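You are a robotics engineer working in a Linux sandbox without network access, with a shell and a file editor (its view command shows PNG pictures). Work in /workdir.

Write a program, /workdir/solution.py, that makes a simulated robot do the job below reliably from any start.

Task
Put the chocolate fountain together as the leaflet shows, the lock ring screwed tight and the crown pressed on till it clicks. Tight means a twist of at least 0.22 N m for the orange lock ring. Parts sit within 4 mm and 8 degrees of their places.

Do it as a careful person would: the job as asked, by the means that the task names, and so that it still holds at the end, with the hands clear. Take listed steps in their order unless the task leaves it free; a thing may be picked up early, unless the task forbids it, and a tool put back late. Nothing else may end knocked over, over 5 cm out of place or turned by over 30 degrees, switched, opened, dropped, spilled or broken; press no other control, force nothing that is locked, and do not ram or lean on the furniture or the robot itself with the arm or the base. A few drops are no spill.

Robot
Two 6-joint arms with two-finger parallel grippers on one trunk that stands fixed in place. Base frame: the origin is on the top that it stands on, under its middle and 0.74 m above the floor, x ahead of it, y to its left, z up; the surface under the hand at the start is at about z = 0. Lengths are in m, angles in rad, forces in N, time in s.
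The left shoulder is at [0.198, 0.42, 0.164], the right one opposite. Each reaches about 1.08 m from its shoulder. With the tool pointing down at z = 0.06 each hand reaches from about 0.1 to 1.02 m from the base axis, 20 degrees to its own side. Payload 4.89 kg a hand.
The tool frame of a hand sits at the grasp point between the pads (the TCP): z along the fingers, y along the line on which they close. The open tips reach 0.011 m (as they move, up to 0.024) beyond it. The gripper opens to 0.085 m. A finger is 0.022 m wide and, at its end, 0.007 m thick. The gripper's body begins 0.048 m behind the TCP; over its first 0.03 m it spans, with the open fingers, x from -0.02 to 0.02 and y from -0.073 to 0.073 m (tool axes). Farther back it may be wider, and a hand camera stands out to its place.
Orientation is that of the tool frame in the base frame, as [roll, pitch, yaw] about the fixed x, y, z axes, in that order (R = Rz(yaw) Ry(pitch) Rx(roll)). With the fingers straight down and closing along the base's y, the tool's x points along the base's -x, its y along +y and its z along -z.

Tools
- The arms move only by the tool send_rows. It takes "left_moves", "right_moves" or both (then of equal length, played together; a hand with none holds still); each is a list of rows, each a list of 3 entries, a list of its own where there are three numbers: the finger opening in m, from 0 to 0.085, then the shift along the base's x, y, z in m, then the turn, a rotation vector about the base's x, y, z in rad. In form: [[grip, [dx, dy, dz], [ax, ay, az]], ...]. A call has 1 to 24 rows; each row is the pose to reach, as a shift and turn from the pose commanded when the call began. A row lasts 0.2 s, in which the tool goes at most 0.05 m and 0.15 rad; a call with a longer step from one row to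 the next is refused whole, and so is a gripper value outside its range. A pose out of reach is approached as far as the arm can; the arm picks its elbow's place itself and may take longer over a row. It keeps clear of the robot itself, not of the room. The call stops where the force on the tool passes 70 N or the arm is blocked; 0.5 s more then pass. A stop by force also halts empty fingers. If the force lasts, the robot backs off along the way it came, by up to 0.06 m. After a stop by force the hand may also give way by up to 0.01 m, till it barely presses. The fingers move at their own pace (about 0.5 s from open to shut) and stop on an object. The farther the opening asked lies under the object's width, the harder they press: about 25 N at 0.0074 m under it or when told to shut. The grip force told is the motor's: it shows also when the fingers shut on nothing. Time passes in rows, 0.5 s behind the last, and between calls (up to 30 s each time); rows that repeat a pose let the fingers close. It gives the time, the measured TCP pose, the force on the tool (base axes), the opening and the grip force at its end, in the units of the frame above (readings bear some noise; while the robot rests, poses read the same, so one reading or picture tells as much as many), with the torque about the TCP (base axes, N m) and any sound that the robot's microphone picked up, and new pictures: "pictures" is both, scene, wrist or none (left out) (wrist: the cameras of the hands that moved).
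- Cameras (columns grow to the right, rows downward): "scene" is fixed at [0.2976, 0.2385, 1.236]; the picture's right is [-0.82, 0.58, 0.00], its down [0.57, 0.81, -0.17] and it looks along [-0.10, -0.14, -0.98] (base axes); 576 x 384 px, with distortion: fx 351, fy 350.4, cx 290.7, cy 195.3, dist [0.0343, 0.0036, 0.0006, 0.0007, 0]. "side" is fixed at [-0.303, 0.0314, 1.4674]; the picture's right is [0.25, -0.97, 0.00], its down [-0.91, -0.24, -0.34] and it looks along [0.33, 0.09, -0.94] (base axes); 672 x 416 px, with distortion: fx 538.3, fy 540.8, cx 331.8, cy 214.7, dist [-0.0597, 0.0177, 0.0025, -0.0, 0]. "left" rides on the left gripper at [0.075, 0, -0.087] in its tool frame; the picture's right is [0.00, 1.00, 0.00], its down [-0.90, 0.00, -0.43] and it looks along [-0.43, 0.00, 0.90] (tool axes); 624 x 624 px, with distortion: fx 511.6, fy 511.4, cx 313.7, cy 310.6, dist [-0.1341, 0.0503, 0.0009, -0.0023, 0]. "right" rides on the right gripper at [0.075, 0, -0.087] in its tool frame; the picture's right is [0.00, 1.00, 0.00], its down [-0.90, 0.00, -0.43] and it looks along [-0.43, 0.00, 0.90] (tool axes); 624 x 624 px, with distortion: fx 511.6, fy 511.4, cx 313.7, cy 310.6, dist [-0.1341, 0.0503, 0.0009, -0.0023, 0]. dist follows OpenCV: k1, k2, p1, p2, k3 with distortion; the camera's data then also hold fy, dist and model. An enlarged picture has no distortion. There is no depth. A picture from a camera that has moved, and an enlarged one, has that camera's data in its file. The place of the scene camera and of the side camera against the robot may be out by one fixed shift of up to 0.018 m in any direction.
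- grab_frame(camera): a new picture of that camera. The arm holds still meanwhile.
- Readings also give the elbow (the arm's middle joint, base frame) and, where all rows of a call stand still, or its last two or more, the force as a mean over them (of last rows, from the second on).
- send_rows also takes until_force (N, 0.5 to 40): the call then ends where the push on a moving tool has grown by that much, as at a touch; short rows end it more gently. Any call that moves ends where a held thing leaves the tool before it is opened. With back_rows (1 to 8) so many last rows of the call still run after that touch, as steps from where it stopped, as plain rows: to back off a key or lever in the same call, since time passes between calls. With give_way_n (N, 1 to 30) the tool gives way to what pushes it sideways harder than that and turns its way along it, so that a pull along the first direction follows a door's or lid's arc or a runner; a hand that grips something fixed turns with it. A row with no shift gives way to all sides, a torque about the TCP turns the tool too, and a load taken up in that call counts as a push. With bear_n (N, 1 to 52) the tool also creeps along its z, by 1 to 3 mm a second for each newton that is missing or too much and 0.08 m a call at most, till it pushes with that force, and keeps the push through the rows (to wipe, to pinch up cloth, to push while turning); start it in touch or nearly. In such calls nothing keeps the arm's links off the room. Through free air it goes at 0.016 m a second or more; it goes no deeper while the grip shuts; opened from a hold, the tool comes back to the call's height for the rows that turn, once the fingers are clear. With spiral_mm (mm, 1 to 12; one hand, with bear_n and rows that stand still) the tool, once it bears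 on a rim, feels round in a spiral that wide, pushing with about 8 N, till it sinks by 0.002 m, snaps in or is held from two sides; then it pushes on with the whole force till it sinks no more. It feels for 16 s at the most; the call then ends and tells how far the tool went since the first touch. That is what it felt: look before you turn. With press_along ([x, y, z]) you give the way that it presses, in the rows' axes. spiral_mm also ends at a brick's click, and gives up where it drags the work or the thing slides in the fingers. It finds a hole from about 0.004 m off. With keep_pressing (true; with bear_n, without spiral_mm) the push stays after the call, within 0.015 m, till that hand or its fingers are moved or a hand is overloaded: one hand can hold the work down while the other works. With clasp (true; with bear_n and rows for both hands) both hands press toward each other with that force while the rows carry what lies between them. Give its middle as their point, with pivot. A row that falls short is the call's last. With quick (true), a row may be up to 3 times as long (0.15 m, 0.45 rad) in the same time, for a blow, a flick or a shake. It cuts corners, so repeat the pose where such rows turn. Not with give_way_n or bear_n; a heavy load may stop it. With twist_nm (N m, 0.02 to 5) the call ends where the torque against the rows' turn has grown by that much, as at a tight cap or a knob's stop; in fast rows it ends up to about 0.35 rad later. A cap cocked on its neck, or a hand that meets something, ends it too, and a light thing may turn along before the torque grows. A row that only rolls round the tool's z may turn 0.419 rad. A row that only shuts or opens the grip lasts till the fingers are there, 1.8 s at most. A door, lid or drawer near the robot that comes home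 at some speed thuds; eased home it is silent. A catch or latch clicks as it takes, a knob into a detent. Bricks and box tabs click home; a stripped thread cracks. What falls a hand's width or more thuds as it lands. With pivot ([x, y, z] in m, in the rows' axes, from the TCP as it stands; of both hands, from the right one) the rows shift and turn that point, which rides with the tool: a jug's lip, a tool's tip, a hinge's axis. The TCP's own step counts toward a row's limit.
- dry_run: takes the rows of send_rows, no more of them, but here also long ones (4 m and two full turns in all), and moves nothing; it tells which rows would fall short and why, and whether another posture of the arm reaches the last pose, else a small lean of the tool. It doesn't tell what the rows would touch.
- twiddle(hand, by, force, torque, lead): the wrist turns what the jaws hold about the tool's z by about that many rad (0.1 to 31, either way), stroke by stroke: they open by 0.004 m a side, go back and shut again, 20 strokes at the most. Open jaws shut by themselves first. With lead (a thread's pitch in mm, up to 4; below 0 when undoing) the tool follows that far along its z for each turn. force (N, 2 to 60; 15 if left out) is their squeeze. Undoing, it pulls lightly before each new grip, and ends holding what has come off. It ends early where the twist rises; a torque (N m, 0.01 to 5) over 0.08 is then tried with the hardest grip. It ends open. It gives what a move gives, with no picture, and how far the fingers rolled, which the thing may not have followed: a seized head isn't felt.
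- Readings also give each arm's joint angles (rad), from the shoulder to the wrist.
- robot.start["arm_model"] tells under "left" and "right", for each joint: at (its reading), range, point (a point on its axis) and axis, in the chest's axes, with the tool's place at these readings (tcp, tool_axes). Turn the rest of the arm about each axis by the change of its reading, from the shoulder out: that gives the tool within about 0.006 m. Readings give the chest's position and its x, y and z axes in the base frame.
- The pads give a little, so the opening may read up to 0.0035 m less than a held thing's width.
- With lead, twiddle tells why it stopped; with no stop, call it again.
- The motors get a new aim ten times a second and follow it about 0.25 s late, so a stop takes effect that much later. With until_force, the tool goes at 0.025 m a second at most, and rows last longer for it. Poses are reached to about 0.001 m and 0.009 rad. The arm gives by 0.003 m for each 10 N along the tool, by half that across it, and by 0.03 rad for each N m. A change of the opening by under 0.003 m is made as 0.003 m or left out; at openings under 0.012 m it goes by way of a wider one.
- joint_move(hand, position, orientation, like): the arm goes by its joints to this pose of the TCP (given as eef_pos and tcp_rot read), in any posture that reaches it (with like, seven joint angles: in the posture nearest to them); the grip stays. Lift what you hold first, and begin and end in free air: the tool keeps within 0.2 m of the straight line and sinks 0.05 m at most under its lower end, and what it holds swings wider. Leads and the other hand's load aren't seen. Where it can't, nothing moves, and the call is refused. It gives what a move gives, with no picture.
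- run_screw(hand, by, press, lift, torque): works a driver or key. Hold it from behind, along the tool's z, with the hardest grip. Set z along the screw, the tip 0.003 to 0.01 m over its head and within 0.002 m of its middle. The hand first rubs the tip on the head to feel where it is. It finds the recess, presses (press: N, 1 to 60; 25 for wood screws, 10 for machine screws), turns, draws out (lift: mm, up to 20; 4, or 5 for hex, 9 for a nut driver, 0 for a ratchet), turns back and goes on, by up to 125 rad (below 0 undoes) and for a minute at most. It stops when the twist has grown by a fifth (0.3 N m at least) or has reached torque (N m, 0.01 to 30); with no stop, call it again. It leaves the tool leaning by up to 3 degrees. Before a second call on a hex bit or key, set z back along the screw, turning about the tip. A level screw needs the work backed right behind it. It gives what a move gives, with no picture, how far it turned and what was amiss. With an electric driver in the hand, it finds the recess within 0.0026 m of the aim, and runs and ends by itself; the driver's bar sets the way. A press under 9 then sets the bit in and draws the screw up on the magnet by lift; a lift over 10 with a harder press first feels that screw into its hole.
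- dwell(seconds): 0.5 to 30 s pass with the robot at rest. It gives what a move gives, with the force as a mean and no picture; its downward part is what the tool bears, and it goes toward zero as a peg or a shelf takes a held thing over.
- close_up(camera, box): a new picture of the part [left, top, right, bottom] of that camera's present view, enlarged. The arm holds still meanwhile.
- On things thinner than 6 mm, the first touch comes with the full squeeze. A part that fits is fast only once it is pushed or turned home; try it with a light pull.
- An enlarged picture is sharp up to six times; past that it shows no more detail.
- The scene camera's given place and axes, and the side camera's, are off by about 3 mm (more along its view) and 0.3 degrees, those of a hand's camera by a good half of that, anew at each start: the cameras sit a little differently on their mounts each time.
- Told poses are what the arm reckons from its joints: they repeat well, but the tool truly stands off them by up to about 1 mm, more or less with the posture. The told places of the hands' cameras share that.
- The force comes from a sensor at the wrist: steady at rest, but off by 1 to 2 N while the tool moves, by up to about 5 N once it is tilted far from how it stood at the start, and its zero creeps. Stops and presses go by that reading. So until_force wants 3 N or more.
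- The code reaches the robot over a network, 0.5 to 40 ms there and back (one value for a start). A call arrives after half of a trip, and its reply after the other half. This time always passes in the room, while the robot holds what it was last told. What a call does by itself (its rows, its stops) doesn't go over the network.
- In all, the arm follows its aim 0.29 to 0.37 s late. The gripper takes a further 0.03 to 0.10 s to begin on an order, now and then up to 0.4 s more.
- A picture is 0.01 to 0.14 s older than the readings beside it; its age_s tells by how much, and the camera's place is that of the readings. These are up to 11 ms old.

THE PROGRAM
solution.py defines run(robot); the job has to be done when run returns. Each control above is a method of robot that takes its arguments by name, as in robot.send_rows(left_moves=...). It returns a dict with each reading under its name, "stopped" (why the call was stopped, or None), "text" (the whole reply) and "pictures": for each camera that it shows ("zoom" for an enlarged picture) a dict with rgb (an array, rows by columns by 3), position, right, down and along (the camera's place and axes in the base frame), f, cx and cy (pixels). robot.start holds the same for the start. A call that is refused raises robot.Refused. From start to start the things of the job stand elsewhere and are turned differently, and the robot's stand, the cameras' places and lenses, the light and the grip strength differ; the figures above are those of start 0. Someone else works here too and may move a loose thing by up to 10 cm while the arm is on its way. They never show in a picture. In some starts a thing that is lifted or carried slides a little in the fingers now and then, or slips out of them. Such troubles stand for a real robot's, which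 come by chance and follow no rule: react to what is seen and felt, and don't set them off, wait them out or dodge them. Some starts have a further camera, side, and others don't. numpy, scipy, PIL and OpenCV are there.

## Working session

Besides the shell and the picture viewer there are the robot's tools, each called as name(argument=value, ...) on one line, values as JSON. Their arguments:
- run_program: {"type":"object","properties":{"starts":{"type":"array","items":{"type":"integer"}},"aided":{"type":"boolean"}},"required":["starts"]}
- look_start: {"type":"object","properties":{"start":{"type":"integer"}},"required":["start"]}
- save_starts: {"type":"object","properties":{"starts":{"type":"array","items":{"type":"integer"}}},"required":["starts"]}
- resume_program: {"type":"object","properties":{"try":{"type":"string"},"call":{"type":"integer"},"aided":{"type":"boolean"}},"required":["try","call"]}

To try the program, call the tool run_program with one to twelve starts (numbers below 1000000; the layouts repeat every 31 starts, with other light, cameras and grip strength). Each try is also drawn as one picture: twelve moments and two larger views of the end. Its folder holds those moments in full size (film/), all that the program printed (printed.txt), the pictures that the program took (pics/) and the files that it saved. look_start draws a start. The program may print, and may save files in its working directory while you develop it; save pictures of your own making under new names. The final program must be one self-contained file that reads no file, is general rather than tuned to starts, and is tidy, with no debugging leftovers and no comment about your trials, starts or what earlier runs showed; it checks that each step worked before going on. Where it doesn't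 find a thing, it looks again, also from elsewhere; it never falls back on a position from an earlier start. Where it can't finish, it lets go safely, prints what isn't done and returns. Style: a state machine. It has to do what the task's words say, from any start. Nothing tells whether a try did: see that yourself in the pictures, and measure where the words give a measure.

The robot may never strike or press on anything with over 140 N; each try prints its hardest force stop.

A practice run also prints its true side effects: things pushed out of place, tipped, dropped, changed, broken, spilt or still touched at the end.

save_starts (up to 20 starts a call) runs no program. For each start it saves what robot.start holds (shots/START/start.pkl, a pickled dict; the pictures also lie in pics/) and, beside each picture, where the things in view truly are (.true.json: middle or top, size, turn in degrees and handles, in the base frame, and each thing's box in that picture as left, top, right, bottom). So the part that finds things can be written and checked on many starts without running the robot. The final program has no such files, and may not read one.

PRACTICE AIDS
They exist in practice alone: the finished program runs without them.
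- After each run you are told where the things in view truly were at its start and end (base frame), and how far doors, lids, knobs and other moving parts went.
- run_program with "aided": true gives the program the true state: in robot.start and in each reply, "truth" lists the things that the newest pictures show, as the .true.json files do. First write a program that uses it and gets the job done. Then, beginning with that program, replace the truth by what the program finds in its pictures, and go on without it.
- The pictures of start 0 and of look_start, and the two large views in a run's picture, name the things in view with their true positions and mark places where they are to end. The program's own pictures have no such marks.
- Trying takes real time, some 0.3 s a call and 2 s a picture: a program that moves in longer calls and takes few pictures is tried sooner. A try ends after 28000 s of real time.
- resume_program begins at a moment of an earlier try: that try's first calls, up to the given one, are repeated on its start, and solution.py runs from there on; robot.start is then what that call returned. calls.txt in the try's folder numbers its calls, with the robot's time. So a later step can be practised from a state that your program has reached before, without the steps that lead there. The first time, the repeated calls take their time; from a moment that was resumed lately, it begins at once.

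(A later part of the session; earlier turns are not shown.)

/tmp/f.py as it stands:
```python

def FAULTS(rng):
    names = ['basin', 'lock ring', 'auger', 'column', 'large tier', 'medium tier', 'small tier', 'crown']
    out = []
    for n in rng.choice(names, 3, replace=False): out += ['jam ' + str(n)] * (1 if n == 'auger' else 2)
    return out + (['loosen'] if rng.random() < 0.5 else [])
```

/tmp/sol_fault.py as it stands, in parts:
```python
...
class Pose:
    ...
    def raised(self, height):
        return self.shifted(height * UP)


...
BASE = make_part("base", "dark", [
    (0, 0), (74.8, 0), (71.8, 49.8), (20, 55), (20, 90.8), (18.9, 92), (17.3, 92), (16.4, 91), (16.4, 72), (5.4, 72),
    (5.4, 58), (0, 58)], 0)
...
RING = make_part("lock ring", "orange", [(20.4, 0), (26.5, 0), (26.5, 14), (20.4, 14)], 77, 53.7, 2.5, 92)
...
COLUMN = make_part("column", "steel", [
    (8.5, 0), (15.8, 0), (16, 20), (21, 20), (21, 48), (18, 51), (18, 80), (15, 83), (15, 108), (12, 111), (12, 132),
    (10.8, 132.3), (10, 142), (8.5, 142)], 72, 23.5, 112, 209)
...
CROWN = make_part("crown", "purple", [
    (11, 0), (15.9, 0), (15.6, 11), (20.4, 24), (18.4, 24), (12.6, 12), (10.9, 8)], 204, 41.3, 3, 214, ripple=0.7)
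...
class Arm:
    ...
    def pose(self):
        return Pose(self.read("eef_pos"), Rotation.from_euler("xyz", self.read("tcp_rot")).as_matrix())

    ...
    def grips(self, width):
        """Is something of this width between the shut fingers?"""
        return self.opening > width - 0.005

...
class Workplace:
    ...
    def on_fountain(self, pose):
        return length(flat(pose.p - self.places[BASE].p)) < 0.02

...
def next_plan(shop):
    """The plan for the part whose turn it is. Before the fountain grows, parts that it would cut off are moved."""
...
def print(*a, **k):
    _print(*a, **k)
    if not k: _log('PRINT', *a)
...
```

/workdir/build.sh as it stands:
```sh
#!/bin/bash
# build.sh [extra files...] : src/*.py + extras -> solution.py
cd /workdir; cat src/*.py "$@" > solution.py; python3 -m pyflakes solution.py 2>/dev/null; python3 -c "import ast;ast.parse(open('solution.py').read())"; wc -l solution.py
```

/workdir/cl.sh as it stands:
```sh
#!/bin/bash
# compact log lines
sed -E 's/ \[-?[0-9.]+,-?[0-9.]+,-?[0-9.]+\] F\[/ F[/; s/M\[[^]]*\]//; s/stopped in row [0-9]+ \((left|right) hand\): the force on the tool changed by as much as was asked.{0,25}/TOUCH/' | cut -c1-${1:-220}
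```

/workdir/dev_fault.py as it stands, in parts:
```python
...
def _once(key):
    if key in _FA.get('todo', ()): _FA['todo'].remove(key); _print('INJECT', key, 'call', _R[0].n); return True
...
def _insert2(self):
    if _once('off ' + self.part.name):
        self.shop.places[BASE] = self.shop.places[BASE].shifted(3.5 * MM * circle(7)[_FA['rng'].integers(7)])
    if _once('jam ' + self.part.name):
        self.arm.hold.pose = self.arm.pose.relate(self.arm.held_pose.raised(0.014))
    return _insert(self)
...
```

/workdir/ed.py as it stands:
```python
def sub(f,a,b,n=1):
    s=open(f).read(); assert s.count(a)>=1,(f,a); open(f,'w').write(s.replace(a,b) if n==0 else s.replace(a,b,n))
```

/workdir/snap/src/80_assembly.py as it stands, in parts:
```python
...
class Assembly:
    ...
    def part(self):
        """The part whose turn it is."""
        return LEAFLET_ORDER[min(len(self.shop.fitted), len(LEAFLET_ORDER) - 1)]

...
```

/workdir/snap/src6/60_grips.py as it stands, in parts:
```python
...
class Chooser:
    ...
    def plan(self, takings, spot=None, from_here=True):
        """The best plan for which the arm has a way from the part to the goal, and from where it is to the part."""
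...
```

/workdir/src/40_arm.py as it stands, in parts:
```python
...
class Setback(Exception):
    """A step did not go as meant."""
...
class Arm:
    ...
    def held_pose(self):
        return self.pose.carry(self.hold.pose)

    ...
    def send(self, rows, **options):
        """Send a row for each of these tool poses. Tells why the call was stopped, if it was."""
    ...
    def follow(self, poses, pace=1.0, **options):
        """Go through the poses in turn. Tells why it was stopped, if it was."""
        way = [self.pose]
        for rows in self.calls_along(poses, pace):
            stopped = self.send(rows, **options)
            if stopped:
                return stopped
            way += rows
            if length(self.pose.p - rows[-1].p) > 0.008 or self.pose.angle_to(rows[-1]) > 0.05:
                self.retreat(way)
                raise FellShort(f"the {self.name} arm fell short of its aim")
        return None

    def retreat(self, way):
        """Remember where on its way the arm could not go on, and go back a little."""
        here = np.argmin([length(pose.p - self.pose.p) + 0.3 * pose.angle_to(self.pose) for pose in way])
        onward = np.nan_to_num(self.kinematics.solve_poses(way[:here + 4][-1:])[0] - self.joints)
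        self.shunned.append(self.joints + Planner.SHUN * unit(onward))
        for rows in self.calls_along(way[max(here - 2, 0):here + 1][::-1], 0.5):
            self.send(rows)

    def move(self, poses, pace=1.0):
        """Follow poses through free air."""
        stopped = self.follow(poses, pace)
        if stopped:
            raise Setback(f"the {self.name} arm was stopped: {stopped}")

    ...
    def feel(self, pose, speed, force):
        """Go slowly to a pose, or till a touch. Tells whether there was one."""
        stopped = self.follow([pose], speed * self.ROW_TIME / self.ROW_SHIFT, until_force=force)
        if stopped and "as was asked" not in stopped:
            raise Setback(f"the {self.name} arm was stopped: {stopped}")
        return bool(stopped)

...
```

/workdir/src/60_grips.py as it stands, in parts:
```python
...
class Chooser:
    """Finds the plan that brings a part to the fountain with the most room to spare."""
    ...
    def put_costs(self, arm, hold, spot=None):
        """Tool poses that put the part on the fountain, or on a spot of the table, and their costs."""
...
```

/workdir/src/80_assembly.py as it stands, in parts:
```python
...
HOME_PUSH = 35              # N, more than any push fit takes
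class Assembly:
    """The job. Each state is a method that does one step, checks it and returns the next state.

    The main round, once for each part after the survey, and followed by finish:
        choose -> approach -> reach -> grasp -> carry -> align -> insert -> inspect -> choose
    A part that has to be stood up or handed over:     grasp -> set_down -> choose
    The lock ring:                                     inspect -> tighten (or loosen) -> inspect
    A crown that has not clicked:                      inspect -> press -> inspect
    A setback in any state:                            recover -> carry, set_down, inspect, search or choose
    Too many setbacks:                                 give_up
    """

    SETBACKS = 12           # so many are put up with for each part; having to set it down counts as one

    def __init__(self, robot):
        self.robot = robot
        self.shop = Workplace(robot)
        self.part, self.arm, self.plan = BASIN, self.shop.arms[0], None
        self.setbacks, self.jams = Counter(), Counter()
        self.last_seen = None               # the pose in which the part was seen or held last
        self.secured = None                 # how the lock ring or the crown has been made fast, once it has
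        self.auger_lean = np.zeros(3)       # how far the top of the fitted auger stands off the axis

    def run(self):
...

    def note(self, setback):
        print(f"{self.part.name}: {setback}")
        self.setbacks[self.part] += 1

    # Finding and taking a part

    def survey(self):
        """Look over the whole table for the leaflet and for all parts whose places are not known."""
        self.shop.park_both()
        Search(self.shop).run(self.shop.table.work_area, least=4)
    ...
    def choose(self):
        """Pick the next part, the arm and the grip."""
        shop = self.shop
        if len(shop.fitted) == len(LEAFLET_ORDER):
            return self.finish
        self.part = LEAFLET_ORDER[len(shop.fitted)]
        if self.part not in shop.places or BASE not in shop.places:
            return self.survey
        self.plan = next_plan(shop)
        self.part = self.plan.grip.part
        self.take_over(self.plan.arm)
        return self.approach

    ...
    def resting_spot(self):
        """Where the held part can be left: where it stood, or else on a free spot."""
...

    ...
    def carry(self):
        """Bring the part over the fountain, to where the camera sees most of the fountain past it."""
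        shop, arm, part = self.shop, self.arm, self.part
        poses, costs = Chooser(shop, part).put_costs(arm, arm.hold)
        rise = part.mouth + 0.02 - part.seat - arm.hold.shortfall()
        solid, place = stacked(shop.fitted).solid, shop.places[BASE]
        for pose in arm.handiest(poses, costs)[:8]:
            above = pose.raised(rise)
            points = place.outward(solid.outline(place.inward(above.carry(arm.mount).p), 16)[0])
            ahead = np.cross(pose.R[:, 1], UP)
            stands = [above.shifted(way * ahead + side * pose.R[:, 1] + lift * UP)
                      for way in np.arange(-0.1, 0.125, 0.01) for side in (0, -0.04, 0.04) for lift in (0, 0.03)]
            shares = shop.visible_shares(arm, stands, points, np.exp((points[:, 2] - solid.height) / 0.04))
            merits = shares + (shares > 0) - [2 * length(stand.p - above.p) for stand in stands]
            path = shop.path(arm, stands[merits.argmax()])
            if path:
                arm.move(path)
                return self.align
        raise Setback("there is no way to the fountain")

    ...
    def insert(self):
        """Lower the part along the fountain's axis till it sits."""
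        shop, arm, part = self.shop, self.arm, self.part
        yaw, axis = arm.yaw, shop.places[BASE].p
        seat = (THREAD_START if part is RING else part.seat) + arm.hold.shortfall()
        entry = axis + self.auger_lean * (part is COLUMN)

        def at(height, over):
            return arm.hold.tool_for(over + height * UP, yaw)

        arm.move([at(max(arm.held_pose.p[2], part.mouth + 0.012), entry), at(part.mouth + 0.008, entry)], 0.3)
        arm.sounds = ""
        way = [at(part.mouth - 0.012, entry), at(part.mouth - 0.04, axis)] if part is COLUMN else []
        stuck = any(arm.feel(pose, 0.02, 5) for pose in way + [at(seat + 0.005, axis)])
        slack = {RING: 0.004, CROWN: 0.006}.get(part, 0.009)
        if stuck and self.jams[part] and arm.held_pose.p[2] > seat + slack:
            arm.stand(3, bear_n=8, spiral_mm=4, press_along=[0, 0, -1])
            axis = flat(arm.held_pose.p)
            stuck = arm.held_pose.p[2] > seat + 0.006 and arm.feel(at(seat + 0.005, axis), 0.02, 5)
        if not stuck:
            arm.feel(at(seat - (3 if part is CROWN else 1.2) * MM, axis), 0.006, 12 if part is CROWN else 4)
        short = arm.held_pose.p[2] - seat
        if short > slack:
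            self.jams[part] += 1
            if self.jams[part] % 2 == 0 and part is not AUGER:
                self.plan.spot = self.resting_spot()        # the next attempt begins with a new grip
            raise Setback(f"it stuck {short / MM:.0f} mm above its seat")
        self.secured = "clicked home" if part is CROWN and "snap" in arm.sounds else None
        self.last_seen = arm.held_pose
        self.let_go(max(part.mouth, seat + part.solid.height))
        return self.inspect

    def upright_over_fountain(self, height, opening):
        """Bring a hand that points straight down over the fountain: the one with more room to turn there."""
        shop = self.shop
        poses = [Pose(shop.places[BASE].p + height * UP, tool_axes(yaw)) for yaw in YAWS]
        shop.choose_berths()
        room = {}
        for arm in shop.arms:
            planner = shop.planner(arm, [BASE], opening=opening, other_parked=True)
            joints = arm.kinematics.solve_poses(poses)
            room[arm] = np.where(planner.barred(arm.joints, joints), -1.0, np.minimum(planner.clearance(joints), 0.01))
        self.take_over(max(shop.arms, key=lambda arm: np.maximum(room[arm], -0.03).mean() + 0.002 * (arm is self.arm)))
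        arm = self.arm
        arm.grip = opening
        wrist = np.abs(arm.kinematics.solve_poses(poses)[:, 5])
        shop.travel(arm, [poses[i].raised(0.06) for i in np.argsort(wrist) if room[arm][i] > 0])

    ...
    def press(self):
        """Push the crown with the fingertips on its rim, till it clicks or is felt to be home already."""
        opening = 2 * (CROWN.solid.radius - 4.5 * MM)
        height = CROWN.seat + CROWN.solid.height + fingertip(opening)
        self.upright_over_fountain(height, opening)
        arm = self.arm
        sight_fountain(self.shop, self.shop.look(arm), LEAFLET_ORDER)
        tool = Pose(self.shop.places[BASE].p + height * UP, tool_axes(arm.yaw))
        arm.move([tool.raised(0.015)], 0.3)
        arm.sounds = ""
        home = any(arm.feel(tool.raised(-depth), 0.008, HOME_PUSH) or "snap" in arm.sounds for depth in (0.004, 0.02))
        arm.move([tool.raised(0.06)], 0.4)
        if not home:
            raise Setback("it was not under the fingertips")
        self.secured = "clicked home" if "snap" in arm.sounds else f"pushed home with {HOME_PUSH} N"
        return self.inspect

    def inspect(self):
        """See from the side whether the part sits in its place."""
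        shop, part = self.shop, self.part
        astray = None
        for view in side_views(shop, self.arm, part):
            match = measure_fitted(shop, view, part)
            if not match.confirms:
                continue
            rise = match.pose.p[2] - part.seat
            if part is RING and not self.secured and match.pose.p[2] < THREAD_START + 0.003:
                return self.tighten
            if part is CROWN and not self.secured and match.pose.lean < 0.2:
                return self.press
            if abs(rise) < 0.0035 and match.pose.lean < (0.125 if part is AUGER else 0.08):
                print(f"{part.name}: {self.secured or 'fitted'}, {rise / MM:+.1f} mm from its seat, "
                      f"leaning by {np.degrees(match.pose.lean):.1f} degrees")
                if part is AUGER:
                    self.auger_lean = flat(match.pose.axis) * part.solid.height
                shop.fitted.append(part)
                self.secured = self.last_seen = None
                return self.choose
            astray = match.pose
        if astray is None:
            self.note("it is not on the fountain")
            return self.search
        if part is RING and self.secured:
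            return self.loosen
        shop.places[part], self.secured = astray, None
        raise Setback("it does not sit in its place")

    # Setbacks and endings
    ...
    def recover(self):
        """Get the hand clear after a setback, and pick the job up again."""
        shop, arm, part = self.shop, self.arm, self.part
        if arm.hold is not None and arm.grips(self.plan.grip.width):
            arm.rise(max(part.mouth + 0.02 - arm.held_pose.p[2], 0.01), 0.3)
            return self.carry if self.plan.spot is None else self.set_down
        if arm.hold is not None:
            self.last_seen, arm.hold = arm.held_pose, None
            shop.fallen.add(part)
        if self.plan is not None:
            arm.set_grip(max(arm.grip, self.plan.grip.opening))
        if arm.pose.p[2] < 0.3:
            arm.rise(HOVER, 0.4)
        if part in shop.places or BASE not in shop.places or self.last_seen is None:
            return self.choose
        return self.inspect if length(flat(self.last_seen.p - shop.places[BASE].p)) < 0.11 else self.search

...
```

```bash
cd /workdir && python3 - <<'EOF'
from ed import sub
f='src/80_assembly.py'
sub(f,'''        arm.move([at(max(arm.held_pose.p[2], part.mouth + 0.012), entry), at(part.mouth + 0.008, entry)], 0.3)
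        arm.sounds = ""
''','''        arm.sounds = ""
        arm.move([at(max(arm.held_pose.p[2], part.mouth + 0.012), entry), at(part.mouth + 0.008, entry)], 0.3)
''')
sub(f,'''        if stuck and self.jams[part] and arm.held_pose.p[2] > seat + slack:''','''        if stuck and self.jams[part] and not self.clicked and arm.held_pose.p[2] > seat + slack:''')
sub(f,'''        if short > slack:
''','''        if short > slack and not self.clicked:
''')
sub(f,'''        self.secured = "clicked home" if part is CROWN and "snap" in arm.sounds else None
''','''        self.secured = "clicked home" if self.clicked else None
''')
sub(f,'''        arm.sounds = ""
        home = any(arm.feel(tool.raised(-depth), 0.008, HOME_PUSH) or "snap" in arm.sounds for depth in (0.004, 0.02))
''','''        arm.sounds = ""
        home = any(arm.feel(tool.raised(-depth), 0.008, HOME_PUSH) or self.clicked for depth in (0.004, 0.02))
''')
sub(f,'''"clicked home" if "snap" in arm.sounds else f"pushed''','''"clicked home" if self.clicked else f"pushed''')
sub(f,'''        if part is RING and self.secured:
            return self.loosen
''','''        if part is RING and self.secured:
            return self.loosen
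        if self.clicked:
            raise Setback("it has clicked, but does not look home")
''')
sub(f,'''    def note(self, setback):
        print(f"{self.part.name}: {setback}")
        self.setbacks[self.part] += 1
''','''    def note(self, setback):
        print(f"{self.part.name}: {setback}")
        self.setbacks[self.part] += 1

    @property
    def clicked(self):
        """Has the crown clicked? From then on it is not to be lifted, for the column would come with it."""
        return self.part is CROWN and "snap" in self.arm.sounds
''')
sub('src/40_arm.py','''            stopped = self.send(rows, **options)
            if stopped:
                return stopped
            way += rows
''','''            stopped = self.send(rows, **options)
            way += rows
            if stopped and "passed its limit" in stopped:
                self.retreat(way)
            if stopped:
                return stopped
''')
EOF
grep -n "sounds" src/*.py; grep -ho "'heard': '[^']*'" runs/0[2-4]*/log.txt | sort | uniq -c | sort -rn | head -20; for f in runs/0[2-4]*/log.txt; do awk -v f=$f '/^== /{s=$2" "$3} /snap/{print s}' $f; done | sort | uniq -c
```

```text
src/40_arm.py:63:        self.sounds = ""
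src/40_arm.py:115:        self.sounds += str(self.reply.get("heard") or "")
src/80_assembly.py:56:        return self.part is CROWN and "snap" in self.arm.sounds
src/80_assembly.py:211:        arm.sounds = ""
src/80_assembly.py:305:        arm.sounds = ""
     68 'heard': 'snap'
     30 'heard': 'thud'
     14 'heard': 'thud, thud'
      1 'heard': 'pop'
     55 insert crown
     13 press crown
```

```bash
cd /workdir && python3 - <<'EOF'
from ed import sub
f='src/80_assembly.py'
sub(f,'''        arm.sounds = ""
        arm.move([at(max''','''        arm.move([at(max''')
sub(f,'''        arm.sounds = ""
        home = any''','''        home = any''')
sub(f,'''        return self.part is CROWN and "snap" in self.arm.sounds''','''        return self.part is CROWN and any("snap" in arm.sounds for arm in self.shop.arms)''')
sub(f,'''        self.plan = next_plan(shop)
''','''        for arm in shop.arms:
            arm.sounds = ""
        self.plan = next_plan(shop)
''')
sub(f,'''        if arm.hold is not None and arm.grips(self.plan.grip.width):''','''        if arm.hold is not None and arm.grips(self.plan.grip.width) and not self.clicked:''')
sub('dev_fault.py','''    if _once('jam ' + self.part.name):''','''    if _once('ram ' + self.part.name):
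        self.arm.move([self.arm.pose.raised(-0.2)], 0.15)
    if _once('jam ' + self.part.name):''')
open('/tmp/f.py','w').write('''
def FAULTS(rng):
    return [['jam crown'], ['jam crown', 'jam column'], ['off crown', 'no click', 'ram basin']][int(rng.integers(3))]
''')
EOF
awk 'length>120{print FILENAME": "FNR}' src/*.py; ./build.sh dev_log.py dev_fault.py /tmp/f.py
```

```text
2438 solution.py
```

run_program(starts=[628,12,19,0,8,21], aided=true)

```text
start 628: the program ran to its end; ended at 631 s after 241 calls; force stops 1, the hardest at 88 N; side effects: none; picture: runs/041_start628/film.png
truly, at the start (base frame, m): fountain base middle [0.407, 0.215, 0.046], turned -88.0 degrees; fountain basin middle [0.369, 0.45, 0.016], turned 16.0 degrees; white auger middle [0.404, -0.026, 0.082], turned -97.0 degrees; fountain column middle [0.501, -0.088, 0.071], turned 15.0 degrees; large tier middle [0.281, -0.038, 0.018], turned 3.0 degrees; medium tier middle [0.382, -0.301, 0.017], turned 133.0 degrees; small tier middle [0.116, -0.058, 0.015], turned -75.0 degrees; orange lock ring middle [0.179, 0.486, 0.007], turned 5.0 degrees; purple crown middle [0.234, 0.216, 0.012], turned 139.0 degrees; drying block middle [0.409, 0.01, 0.015], turned -97.0 degrees; milk pan middle [0.68, -0.36, 0.049], turned -90.0 degrees; leaflet middle [0.666, 0.233, 0.133], turned -82.0 degrees
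truly, at the end (base frame, m): fountain base middle [0.407, 0.215, 0.046], turned -91.0 degrees; fountain basin middle [0.407, 0.215, 0.071], turned 8.0 degrees; white auger middle [0.406, 0.214, 0.134], turned -68.0 degrees; fountain column middle [0.406, 0.215, 0.143], turned 41.0 degrees; large tier middle [0.406, 0.215, 0.121], turned 32.0 degrees; medium tier middle [0.406, 0.215, 0.154], turned 179.0 degrees; small tier middle [0.406, 0.215, 0.184], turned -15.0 degrees; orange lock ring middle [0.407, 0.215, 0.084], turned -87.0 degrees; purple crown middle [0.406, 0.215, 0.216], turned 137.0 degrees
['off crown', 'no click', 'ram basin']
INJECT ram basin call 41
basin: the left arm was stopped: stopped in row 17 (left hand): the force on the tool passed its limit at 88 N (the readings are from after the stop); the commanded pose is now the measured one
basin: it stuck 22 mm above its seat
basin: fitted, +0.8 mm from its seat, leaning by 0.2 degrees
lock ring: screwed tight with 0.67 N m, -0.5 mm from its seat, leaning by 0.7 degrees
auger: fitted, +1.5 mm from its seat, leaning by 5.2 degrees
column: the left arm was stopped: stopped in row 7 (left hand): the held thing left the tool; the commanded pose is now the measured one
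column: fitted, -0.1 mm from its seat, leaning by 0.2 degrees
large tier: fitted, +0.9 mm from its seat, leaning by 0.6 degrees
medium tier: fitted, +0.3 mm from its seat, leaning by 0.3 degrees
small tier: fitted, +1.0 mm from its seat, leaning by 0.5 degrees
INJECT off crown call 220
crown: it stuck 10 mm above its seat
INJECT no click call 227
crown: clicked home, +0.0 mm from its seat, leaning by 0.2 degrees
The fountain is put together.

start 12: the program ran to its end; ended at 633 s after 219 calls; force stops 0; side effects: none; picture: runs/041_start12/film.png
truly, at the start (base frame, m): fountain base middle [0.301, 0.043, 0.046], turned 102.0 degrees; fountain basin middle [0.414, 0.374, 0.016], turned -11.0 degrees; white auger middle [0.526, -0.106, 0.082], turned -67.0 degrees; fountain column middle [0.42, 0.209, 0.071], turned -150.0 degrees; large tier middle [0.312, -0.179, 0.018], turned -81.0 degrees; medium tier middle [0.514, -0.304, 0.017], turned -132.0 degrees; small tier middle [0.265, -0.327, 0.015], turned -122.0 degrees; orange lock ring middle [0.202, 0.504, 0.007], turned 111.0 degrees; purple crown middle [0.23, 0.327, 0.012], turned -168.0 degrees; leaflet middle [0.681, 0.094, 0.133], turned -91.0 degrees; milk pan middle [0.68, -0.51, 0.049], turned -90.0 degrees; drying block middle [0.512, -0.073, 0.015], turned -67.0 degrees
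truly, at the end (base frame, m): fountain base middle [0.301, 0.044, 0.046], turned 102.0 degrees; fountain basin middle [0.302, 0.044, 0.071], turned -71.0 degrees; white auger middle [0.301, 0.044, 0.134], turned -67.0 degrees; fountain column middle [0.302, 0.044, 0.143], turned -179.0 degrees; large tier middle [0.302, 0.044, 0.121], turned -67.0 degrees; medium tier middle [0.302, 0.044, 0.154], turned -117.0 degrees; small tier middle [0.302, 0.044, 0.184], turned -63.0 degrees; orange lock ring middle [0.301, 0.044, 0.084], turned 12.0 degrees; purple crown middle [0.302, 0.044, 0.216], turned 147.0 degrees
['jam crown']
basin: it stuck 34 mm above its seat
basin: fitted, -0.3 mm from its seat, leaning by 0.1 degrees
lock ring: screwed tight with 0.36 N m, -0.3 mm from its seat, leaning by 0.4 degrees
auger: fitted, -0.3 mm from its seat, leaning by 0.1 degrees
column: fitted, -0.2 mm from its seat, leaning by 0.1 degrees
large tier: fitted, +0.4 mm from its seat, leaning by 0.9 degrees
medium tier: fitted, +0.4 mm from its seat, leaning by 0.3 degrees
small tier: fitted, +0.5 mm from its seat, leaning by 0.3 degrees
INJECT jam crown call 210
crown: clicked home, +0.4 mm from its seat, leaning by 0.2 degrees
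The fountain is put together.

start 19: the program ran to its end; ended at 592 s after 216 calls; force stops 1, the hardest at 87 N; side effects: none; picture: runs/041_start19/film.png
truly, at the start (base frame, m): fountain base middle [0.448, 0.026, 0.046], turned 176.0 degrees; fountain basin middle [0.389, 0.244, 0.016], turned 127.0 degrees; white auger middle [0.405, -0.193, 0.082], turned -98.0 degrees; fountain column middle [0.162, 0.035, 0.071], turned 167.0 degrees; large tier middle [0.258, -0.129, 0.018], turned 88.0 degrees; medium tier middle [0.404, -0.356, 0.017], turned 19.0 degrees; small tier middle [0.117, -0.259, 0.015], turned 159.0 degrees; orange lock ring middle [0.24, 0.045, 0.007], turned -57.0 degrees; purple crown middle [0.145, 0.294, 0.012], turned -87.0 degrees; leaflet middle [0.67, -0.069, 0.133], turned -89.0 degrees; milk pan middle [0.68, -0.51, 0.049], turned -90.0 degrees; drying block middle [0.41, -0.158, 0.015], turned -98.0 degrees
truly, at the end (base frame, m): fountain base middle [0.447, 0.026, 0.046], turned 170.0 degrees; fountain basin middle [0.447, 0.027, 0.071], turned 73.0 degrees; white auger middle [0.447, 0.027, 0.134], turned -84.0 degrees; fountain column middle [0.447, 0.027, 0.143], turned 137.0 degrees; large tier middle [0.447, 0.027, 0.121], turned 87.0 degrees; medium tier middle [0.447, 0.027, 0.154], turned 64.0 degrees; small tier middle [0.447, 0.027, 0.184], turned 160.0 degrees; orange lock ring middle [0.447, 0.026, 0.084], turned -84.0 degrees; purple crown middle [0.447, 0.027, 0.216], turned -89.0 degrees
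['off crown', 'no click', 'ram basin']
INJECT ram basin call 36
basin: the right arm was stopped: stopped in row 18 (right hand): the force on the tool passed its limit at 87 N (the readings are from after the stop); the commanded pose is now the measured one
basin: it stuck 20 mm above its seat
basin: fitted, +0.3 mm from its seat, leaning by 0.2 degrees
lock ring: screwed tight with 0.35 N m, -0.5 mm from its seat, leaning by 0.8 degrees
auger: fitted, +0.3 mm from its seat, leaning by 0.4 degrees
column: fitted, -0.2 mm from its seat, leaning by 0.1 degrees
large tier: fitted, +0.6 mm from its seat, leaning by 0.7 degrees
medium tier: fitted, +0.7 mm from its seat, leaning by 0.6 degrees
small tier: fitted, +0.9 mm from its seat, leaning by 0.3 degrees
INJECT off crown call 195
crown: it stuck 10 mm above its seat
INJECT no click call 202
crown: clicked home, +0.1 mm from its seat, leaning by 0.1 degrees
The fountain is put together.

start 0: the program ran to its end; ended at 587 s after 204 calls; force stops 0; side effects: none; picture: runs/041_start0/film.png
truly, at the start (base frame, m): fountain base middle [0.235, 0.164, 0.046], turned -180.0 degrees; fountain basin middle [0.268, 0.378, 0.016], turned 175.0 degrees; white auger middle [0.413, 0.008, 0.082], turned -92.0 degrees; fountain column middle [0.028, -0.128, 0.071], turned -30.0 degrees; large tier middle [0.229, -0.026, 0.018], turned -128.0 degrees; medium tier middle [0.409, -0.196, 0.017], turned 70.0 degrees; small tier middle [0.137, -0.248, 0.015], turned 88.0 degrees; orange lock ring middle [0.087, 0.572, 0.007], turned 134.0 degrees; purple crown middle [0.339, 0.544, 0.012], turned -138.0 degrees; leaflet middle [0.636, 0.15, 0.133], turned -86.0 degrees; drying block middle [0.415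, 0.044, 0.015], turned -92.0 degrees
truly, at the end (base frame, m): fountain base middle [0.235, 0.164, 0.046], turned -180.0 degrees; fountain basin middle [0.235, 0.164, 0.071], turned 127.0 degrees; white auger middle [0.235, 0.164, 0.134], turned -103.0 degrees; fountain column middle [0.235, 0.164, 0.143], turned 31.0 degrees; large tier middle [0.235, 0.164, 0.121], turned -114.0 degrees; medium tier middle [0.235, 0.164, 0.155], turned 85.0 degrees; small tier middle [0.235, 0.164, 0.184], turned -2.0 degrees; orange lock ring middle [0.235, 0.164, 0.084], turned -4.0 degrees; purple crown middle [0.235, 0.164, 0.216], turned 149.0 degrees; milk pan middle [0.63, -0.41, 0.049], turned -90.0 degrees
['jam crown', 'jam column']
basin: fitted, +0.2 mm from its seat, leaning by 0.1 degrees
lock ring: screwed tight with 0.36 N m, -0.0 mm from its seat, leaning by 0.5 degrees
auger: fitted, +2.4 mm from its seat, leaning by 0.2 degrees
INJECT jam column call 103
column: it stuck 14 mm above its seat
column: fitted, -0.3 mm from its seat, leaning by 0.1 degrees
large tier: fitted, +0.7 mm from its seat, leaning by 0.4 degrees
medium tier: fitted, +0.9 mm from its seat, leaning by 0.5 degrees
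small tier: fitted, +1.1 mm from its seat, leaning by 0.3 degrees
INJECT jam crown call 195
crown: clicked home, +0.6 mm from its seat, leaning by 0.2 degrees
The fountain is put together.

start 8: the program ran to its end; ended at 754 s after 249 calls; force stops 0; side effects: none; picture: runs/041_start8/film.png
truly, at the start (base frame, m): fountain base middle [0.407, 0.215, 0.046], turned -88.0 degrees; fountain basin middle [0.369, 0.45, 0.016], turned 16.0 degrees; white auger middle [0.404, -0.026, 0.082], turned -97.0 degrees; fountain column middle [0.501, -0.088, 0.071], turned 15.0 degrees; large tier middle [0.281, -0.038, 0.018], turned 3.0 degrees; medium tier middle [0.382, -0.301, 0.017], turned 133.0 degrees; small tier middle [0.116, -0.058, 0.015], turned -75.0 degrees; orange lock ring middle [0.179, 0.486, 0.007], turned 5.0 degrees; purple crown middle [0.234, 0.216, 0.012], turned 139.0 degrees; leaflet middle [0.666, 0.233, 0.133], turned -82.0 degrees; drying block middle [0.409, 0.01, 0.015], turned -97.0 degrees; milk pan middle [0.68, -0.36, 0.049], turned -90.0 degrees
truly, at the end (base frame, m): fountain base middle [0.406, 0.215, 0.046], turned -88.0 degrees; fountain basin middle [0.407, 0.214, 0.071], turned -29.0 degrees; white auger middle [0.382, 0.207, 0.136], turned -61.0 degrees; fountain column middle [0.494, -0.087, 0.071], turned 101.0 degrees; large tier middle [0.281, -0.038, 0.018], turned 3.0 degrees; medium tier middle [0.382, -0.301, 0.017], turned 133.0 degrees; small tier middle [0.116, -0.058, 0.015], turned -75.0 degrees; orange lock ring middle [0.406, 0.215, 0.084], turned -78.0 degrees; purple crown middle [0.234, 0.216, 0.012], turned 139.0 degrees
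['jam crown', 'jam column']
basin: fitted, +0.6 mm from its seat, leaning by 0.3 degrees
lock ring: screwed tight with 0.36 N m, -0.7 mm from its seat, leaning by 0.6 degrees
auger: fitted, +1.0 mm from its seat, leaning by 5.7 degrees
INJECT jam column call 101
column: it stuck 14 mm above its seat
column: it stuck 137 mm above its seat
column: it stuck 129 mm above its seat
column: it stuck 20 mm above its seat
column: it stuck 19 mm above its seat
column: it stuck 19 mm above its seat
column: it stuck 19 mm above its seat
column: it stuck 19 mm above its seat
column: it stuck 19 mm above its seat
Not done: column, large tier, medium tier, small tier, crown

start 21: the program ran to its end; ended at 619 s after 218 calls; force stops 1, the hardest at 79 N; side effects: none; picture: runs/041_start21/film.png
truly, at the start (base frame, m): fountain base middle [0.452, 0.116, 0.046], turned -98.0 degrees; fountain basin middle [0.23, 0.246, 0.016], turned 117.0 degrees; white auger middle [0.458, -0.139, 0.082], turned -101.0 degrees; fountain column middle [0.471, -0.072, 0.077], turned -101.0 degrees; large tier middle [0.265, 0.009, 0.018], turned -88.0 degrees; medium tier middle [0.366, -0.3, 0.017], turned -48.0 degrees; small tier middle [0.215, -0.22, 0.015], turned 85.0 degrees; orange lock ring middle [0.369, 0.482, 0.007], turned -155.0 degrees; purple crown middle [0.498, 0.261, 0.012], turned -22.0 degrees; leaflet middle [0.709, 0.127, 0.133], turned -92.0 degrees; milk pan middle [0.68, -0.41, 0.049], turned -90.0 degrees; drying block middle [0.465, -0.104, 0.015], turned -101.0 degrees
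truly, at the end (base frame, m): fountain base middle [0.451, 0.115, 0.046], turned -102.0 degrees; fountain basin middle [0.451, 0.115, 0.071], turned 75.0 degrees; white auger middle [0.451, 0.116, 0.134], turned -71.0 degrees; fountain column middle [0.451, 0.116, 0.143], turned -86.0 degrees; large tier middle [0.451, 0.116, 0.121], turned -57.0 degrees; medium tier middle [0.451, 0.116, 0.154], turned -2.0 degrees; small tier middle [0.451, 0.116, 0.184], turned 100.0 degrees; orange lock ring middle [0.451, 0.115, 0.084], turned 134.0 degrees; purple crown middle [0.451, 0.116, 0.216], turned -35.0 degrees
['off crown', 'no click', 'ram basin']
INJECT ram basin call 35
basin: the left arm was stopped: stopped in row 17 (left hand): the force on the tool passed its limit at 79 N (the readings are from after the stop); the commanded pose is now the measured one
basin: it stuck 18 mm above its seat
basin: fitted, +0.3 mm from its seat, leaning by 0.1 degrees
lock ring: screwed tight with 0.37 N m, -0.2 mm from its seat, leaning by 0.5 degrees
auger: fitted, +1.7 mm from its seat, leaning by 0.4 degrees
column: fitted, -0.1 mm from its seat, leaning by 0.1 degrees
large tier: fitted, +0.2 mm from its seat, leaning by 0.8 degrees
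medium tier: fitted, +0.9 mm from its seat, leaning by 0.1 degrees
small tier: fitted, +0.7 mm from its seat, leaning by 0.5 degrees
INJECT off crown call 197
crown: it stuck 10 mm above its seat
INJECT no click call 204
crown: clicked home, +0.4 mm from its seat, leaning by 0.1 degrees
The fountain is put together.
```

```bash
cd /workdir && awk '/== align column/{c++} c>=1' runs/041_start8/log.txt | head -42 | ./cl.sh 200; echo; awk '/== grasp basin/{c++} c>=1' runs/041_start12/log.txt | head -24 | ./cl.sh 200
```

```text
== align column t=314.4 call=100 cpu=60 
  101 t=315.3  l1 [0,[0.0,0.0,0.0]] {'pictures': 'wrist'} -> [421.3,217.6,366.6] F[-0.2,0.1,-1.1]  w0.0235 g41.1  
   fit#30 measure_hold column e=0.83 c=0.00 d=0.34 p=[424.1 218.9 229. ] moved=[-0.9  0.1  0.1] lean=0.5 true_err [-0.4  1.1  0. ] tilt 0
   fit#31 match_fountain fountain e=0.73 c=0.93 d=0.31 p=[406.  213.8   0.2] moved=[-0.6 -0.5  0.2] lean=0.0 true_err [ 0.  -1.2  0.2] tilt 0
== insert column t=315.3 call=101 cpu=61 
  102 t=317.7  l5 [0,[-10.5,7.0,-26.1]]  -> [410.9,225.0,340.5] F[-0.5,0.6,-0.6]  w0.0235 g41.0  
  103 t=319.8  l7 [0,[-0.1,-0.4,-19.9]] {'until_force': 5} -> [410.9,224.2,321.0] F[-0.2,0.4,-0.6]  w0.0235 g40.7  
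  104 t=322.6  l11 [0,[-8.6,-12.0,-28.4]] {'until_force': 5} -> [402.0,212.7,292.4] F[-0.5,0.3,-0.7]  w0.0235 g41.1  
  105 t=326.0  l14 [0,[0.1,-0.2,-45.9]] {'until_force': 5} -> [402.4,212.5,246.3] F[-0.4,0.8,-0.7]  w0.0235 g40.9  
  106 t=329.2  l14 [0,[-0.1,-0.3,-45.8]] {'until_force': 5} -> [402.3,212.6,209.9] F[-0.1,0.7,1.4]  w0.0235 g40.7 TOUCHl 
PRINT column: it stuck 14 mm above its seat
== recover column t=329.2 call=106 cpu=61 
  107 t=332.6  l14 [0,[0.0,0.0,142.7]]  -> [402.2,212.6,352.4] F[-0.2,0.1,-1.1]  w0.0235 g41.1  
== carry column t=332.6 call=107 cpu=61 
  108 t=333.7  l1 [0,[19.4,4.8,0.1]]  -> [421.8,217.4,352.4] F[-0.4,0.0,-0.9]  w0.0235 g41.3  
== align column t=333.7 call=108 cpu=62 
  109 t=334.6  l1 [0,[0.0,0.0,0.0]] {'pictures': 'wrist'} -> [421.6,217.3,352.4] F[-0.5,0.4,-0.5]  w0.0235 g41.6  
   fit#32 measure_hold column e=0.85 c=0.00 d=0.32 p=[425.5 218.9 215. ] moved=[  0.2   0.2 -13.9] lean=0.1 true_err [ 0.4  0.9 -0. ] tilt 0
   fit#33 match_fountain fountain e=0.88 c=0.92 d=0.30 p=[405.8 214.5   0.2] moved=[-0.2  0.7  0.2] lean=0.0 true_err [-0.2 -0.5  0.2] tilt 0
== insert column t=334.6 call=109 cpu=62 
  110 t=336.9  l4 [0,[-11.0,8.1,2.0]]  -> [410.2,225.6,354.8] F[0.0,0.1,-0.4]  w0.0235 g40.9  
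  111 t=338.5  l8 [0,[0.4,-0.2,-20.4]] {'until_force': 5} -> [410.7,225.4,347.0] F[-0.6,-0.1,1.2]  w0.0235 g41.1 TOUCHli 
  112 t=355.8  l3 [0,[0.0,0.0,0.0]] {'bear_n': 8,'spiral_mm': 4,'press_along': [0,0,-1]} -> [410.8,226.8,346.6] F[-0.6,0.1,7.7]  w0.0235 g40.7  {'the left tool went since the first touch': [0.0, 0.001
  113 t=356.9  l19 [0,[0.3,-0.1,-66.1]] {'until_force': 5} -> [411.1,226.4,346.5] F[-0.2,0.2,-0.2]  w0.0235 g40.9 TOUCHli 
PRINT column: it stuck 137 mm above its seat
== recover column t=356.9 call=113 cpu=62 
  114 t=358.3  l4 [0,[0.0,0.0,19.9]]  -> [410.1,226.6,366.4] F[0.1,0.6,-1.2]  w0.0235 g40.5  
== set_down column t=358.3 call=114 cpu=62 
  115 t=361.9  l14 [0,[87.9,-315.1,-143.6]]  -> [498.5,-88.9,222.1] F[-0.2,-0.1,-0.7]  w0.0235 g40.5  
  116 t=362.7  l1 [0,[0.0,0.0,0.0]] {'pictures': 'wrist'} -> [498.6,-88.8,222.4] F[-0.2,-0.2,-0.6]  w0.0235 g40.4  
   fit#34 measure_hold column e=0.84 c=0.00 d=0.30 p=[476.  -95.1  88.5] moved=[-25.3  -8.1   3.6] lean=13.3 true_err [0.7 0.6 0.6] tilt 13
  117 t=365.4  l7 [0,[-4.5,-0.9,-46.4]]  -> [493.6,-89.3,176.5] F[-0.8,-0.1,-0.1]  w0.0235 g40.5  
  118 t=368.2  l11 [0,[0.5,-0.4,-32.5]] {'until_force': 5} -> [494.5,-90.1,143.7] F[-0.9,-0.6,-0.4]  w0.0235 g41.2  
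  119 t=371.0  l11 [0,[-0.4,0.4,-10.7]] {'until_force': 3} -> [494.6,-89.6,136.5] F[-0.8,-0.5,1.1]  w0.0235 g41.1 TOUCHl 
  120 t=372.2  l2 [48,[0.0,0.0,0.0]]  -> [494.6,-89.6,136.4] F[-0.9,-0.6,1.0]  w0.0481 g0.1  
  121 t=374.0  l6 [48,[0.0,0.0,60.0]]  -> [494.3,-89.4,196.5] F[-0.4,-0.5,0.2]  w0.0481 g0.1  
== choose column t=374.0 call=121 cpu=63 
== approach column t=374.0 call=121 cpu=65 left tilt 9 gap 0.012 at [ 0.499 -0.087  0.137] spot None
  122 t=377.1  l5 [48,[4.3,2.2,25.8]]  -> [499.0,-87.6,222.6] F[-0.7,0.0,0.0]  w0.0481 g0.1  
  123 t=377.9  l1 [48,[0.0,0.0,0.0]] {'pictures': 'wrist'} -> [499.0,-87.5,222.5] F[-0.4,0.0,0.0]  w0.0481 g0.1  
   fit#35 locate_resting column e=0.87 c=0.62 d=0.23 p=[502.6 -85.8   0.1] moved=[0.3 0.4 0.1] lean=0.0 true_err [0.6 1.2 0.1] tilt 0
== reach column t=377.9 call=123 cpu=65 

== grasp basin t=169.8 call=38 cpu=79 
  39 t=171.9  l2 [0,[0.0,0.0,0.0]]  -> [411.8,371.9,30.9] F[0.5,-0.3,0.0]  w0.0472 g43.7  
  40 t=174.0  l7 [0,[0.0,0.0,35.0]]  -> [411.3,372.2,65.6] F[-0.2,-0.3,-2.2]  w0.0472 g43.5  
  41 t=175.8  l5 [0,[0.5,-0.3,50.3]]  -> [412.4,371.1,115.9] F[-0.6,0.0,-2.9]  w0.0472 g44.1  
== carry basin t=175.8 call=41 cpu=79 
  42 t=179.8  l15 [0,[-84.8,-334.8,57.1]]  -> [327.0,36.5,173.4] F[0.0,0.2,-1.6]  w0.0472 g43.4  
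== align basin t=179.8 call=42 cpu=79 
  43 t=180.7  l1 [0,[0.0,0.0,0.0]] {'pictures': 'wrist'} -> [327.2,36.8,173.3] F[-0.1,0.1,-1.6]  w0.0472 g43.6  
   fit#8 measure_hold basin e=0.89 c=0.60 d=0.08 p=[330.4  35.9 142.3] moved=[-0.   0.1  0.1] lean=0.4 true_err [ 0.3 -0.  -0.1] tilt 1
   fit#9 match_fountain fountain e=0.69 c=0.54 d=0.32 p=[302.   43.   -0.1] moved=[ 0.1 -0.2 -0.1] lean=0.0 true_err [ 1.   0.  -0.1] tilt 0
== insert basin t=180.7 call=43 cpu=80 
  44 t=183.9  l8 [0,[-28.2,7.0,-42.3]]  -> [299.5,44.1,130.4] F[0.3,-0.2,-0.9]  w0.0472 g44.0  
  45 t=185.6  l12 [0,[-0.5,-0.3,-39.4]] {'until_force': 5} -> [299.3,44.1,120.0] F[0.3,0.2,-1.9]  w0.0472 g43.6 TOUCHli 
PRINT basin: it stuck 34 mm above its seat
== recover basin t=185.6 call=45 cpu=80 
  46 t=187.1  l4 [0,[0.0,0.0,23.0]]  -> [299.4,44.2,142.7] F[-0.2,0.2,-2.1]  w0.0472 g43.5  
== carry basin t=187.1 call=46 cpu=80 
  47 t=188.9  l4 [0,[28.6,-8.2,30.3]]  -> [327.5,35.9,173.4] F[0.0,0.3,-2.4]  w0.0472 g43.5  
== align basin t=188.9 call=47 cpu=81 
  48 t=189.8  l1 [0,[0.0,0.0,0.0]] {'pictures': 'wrist'} -> [327.4,36.0,173.3] F[-0.3,0.2,-2.1]  w0.0472 g43.5  
   fit#10 measure_hold basin e=0.91 c=0.65 d=0.08 p=[330.5  35.3 142.3] moved=[-0.  0.  0.] lean=0.0 true_err [ 0.5  0.3 -0.1] tilt 0
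   fit#11 match_fountain fountain e=0.70 c=0.57 d=0.32 p=[302.1  43.3  -0.1] moved=[ 0.1  0.3 -0.1] lean=0.0 true_err [ 1.1  0.3 -0.1] tilt 0
== insert basin t=189.8 call=48 cpu=81 
  49 t=193.0  l8 [0,[-28.4,8.0,-42.3]]  -> [299.6,43.4,131.8] F[0.7,-0.4,-1.2]  w0.0472 g44.3  
```

```bash
cd /workdir && python3 - <<'EOF'
from ed import sub
f='src/80_assembly.py'
sub(f,'''        self.auger_lean = np.zeros(3)       # how far the top of the fitted auger stands off the axis
''','''        self.auger_lean = None              # how far the auger's top stands off the axis, till the column meets it
''')
sub(f,'''        for arm in shop.arms:
            arm.sounds = ""
''','''        if self.part is COLUMN and self.auger_lean is None and not shop.on_fountain(shop.places[COLUMN]):
            self.part, self.last_seen = shop.fitted.pop(), shop.places[BASE]
            return self.inspect
        for arm in shop.arms:
            arm.sounds = ""
''')
sub(f,'''        shop, arm, part = self.shop, self.arm, self.part
        poses, costs = Chooser(shop, part).put_costs(arm, arm.hold)
''','''        shop, arm, part = self.shop, self.arm, self.part
        if part is COLUMN and self.auger_lean is None:
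            self.plan.spot = self.resting_spot()
            return self.set_down
        poses, costs = Chooser(shop, part).put_costs(arm, arm.hold)
''')
sub(f,'''        entry = axis + self.auger_lean * (part is COLUMN)
''','''        entry = axis
        if part is COLUMN:
            entry, self.auger_lean = axis + self.auger_lean, None
''')
sub(f,'''        if stuck and self.jams[part] and not self.clicked and arm.held_pose.p[2] > seat + slack:
''','''        on_rim = slack < arm.held_pose.p[2] - seat < (0.04 if part is COLUMN else np.inf)
        if stuck and on_rim and self.jams[part] and not self.clicked:
''')
sub(f,'''    A part that has to be stood up or handed over:     grasp -> set_down -> choose
''','''    A part that has to be stood up or handed over:     grasp -> set_down -> choose
    A column that has met the auger in vain:           carry -> set_down -> choose -> inspect (the auger)
''')
open('/tmp/f.py','w').write('''
def FAULTS(rng):
    return [['jam column'], ['astray column'], ['off column', 'off column'], ['jam column', 'jam column']][int(rng.integers(4))]
''')
EOF
grep -n "def on_fountain" -A4 src/*.py; grep -n "def next_plan" -A32 src/60_grips.py; awk 'length>120{print FILENAME": "FNR}' src/*.py; ./build.sh dev_log.py dev_fault.py /tmp/f.py
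```

```text
src/50_table.py:100:    def on_fountain(self, pose):
src/50_table.py-101-        return length(flat(pose.p - self.places[BASE].p)) < 0.02
src/50_table.py-102-
src/50_table.py-103-    def note_bump(self, arm):
src/50_table.py-104-        """Either finger may have met it."""
270:def next_plan(shop):
271-    """The plan for the part whose turn it is. Before the fountain grows, parts that it would cut off are moved."""
272-    for part in LEAFLET_ORDER[2:] if shop.fitted == [BASE] else ():
273-        chooser = Chooser(shop, part)
274-        if part in shop.places and not chooser.will_be_at_hand():
275-            plan = chooser.by_way_of_spot()
276-            if plan:
277-                return plan
278-    chooser = Chooser(shop, LEAFLET_ORDER[len(shop.fitted)])
279-    plan = chooser.direct() or chooser.by_way_of_spot() or chooser.making_room()
280-    if plan is None:
281-        del shop.places[chooser.part]
282-        shop.bumps.clear()
283-        for arm in shop.arms:
284-            arm.shunned.clear()
285-        raise Setback("no arm can bring it to the fountain from where it was seen")
286-    return plan
2448 solution.py
```

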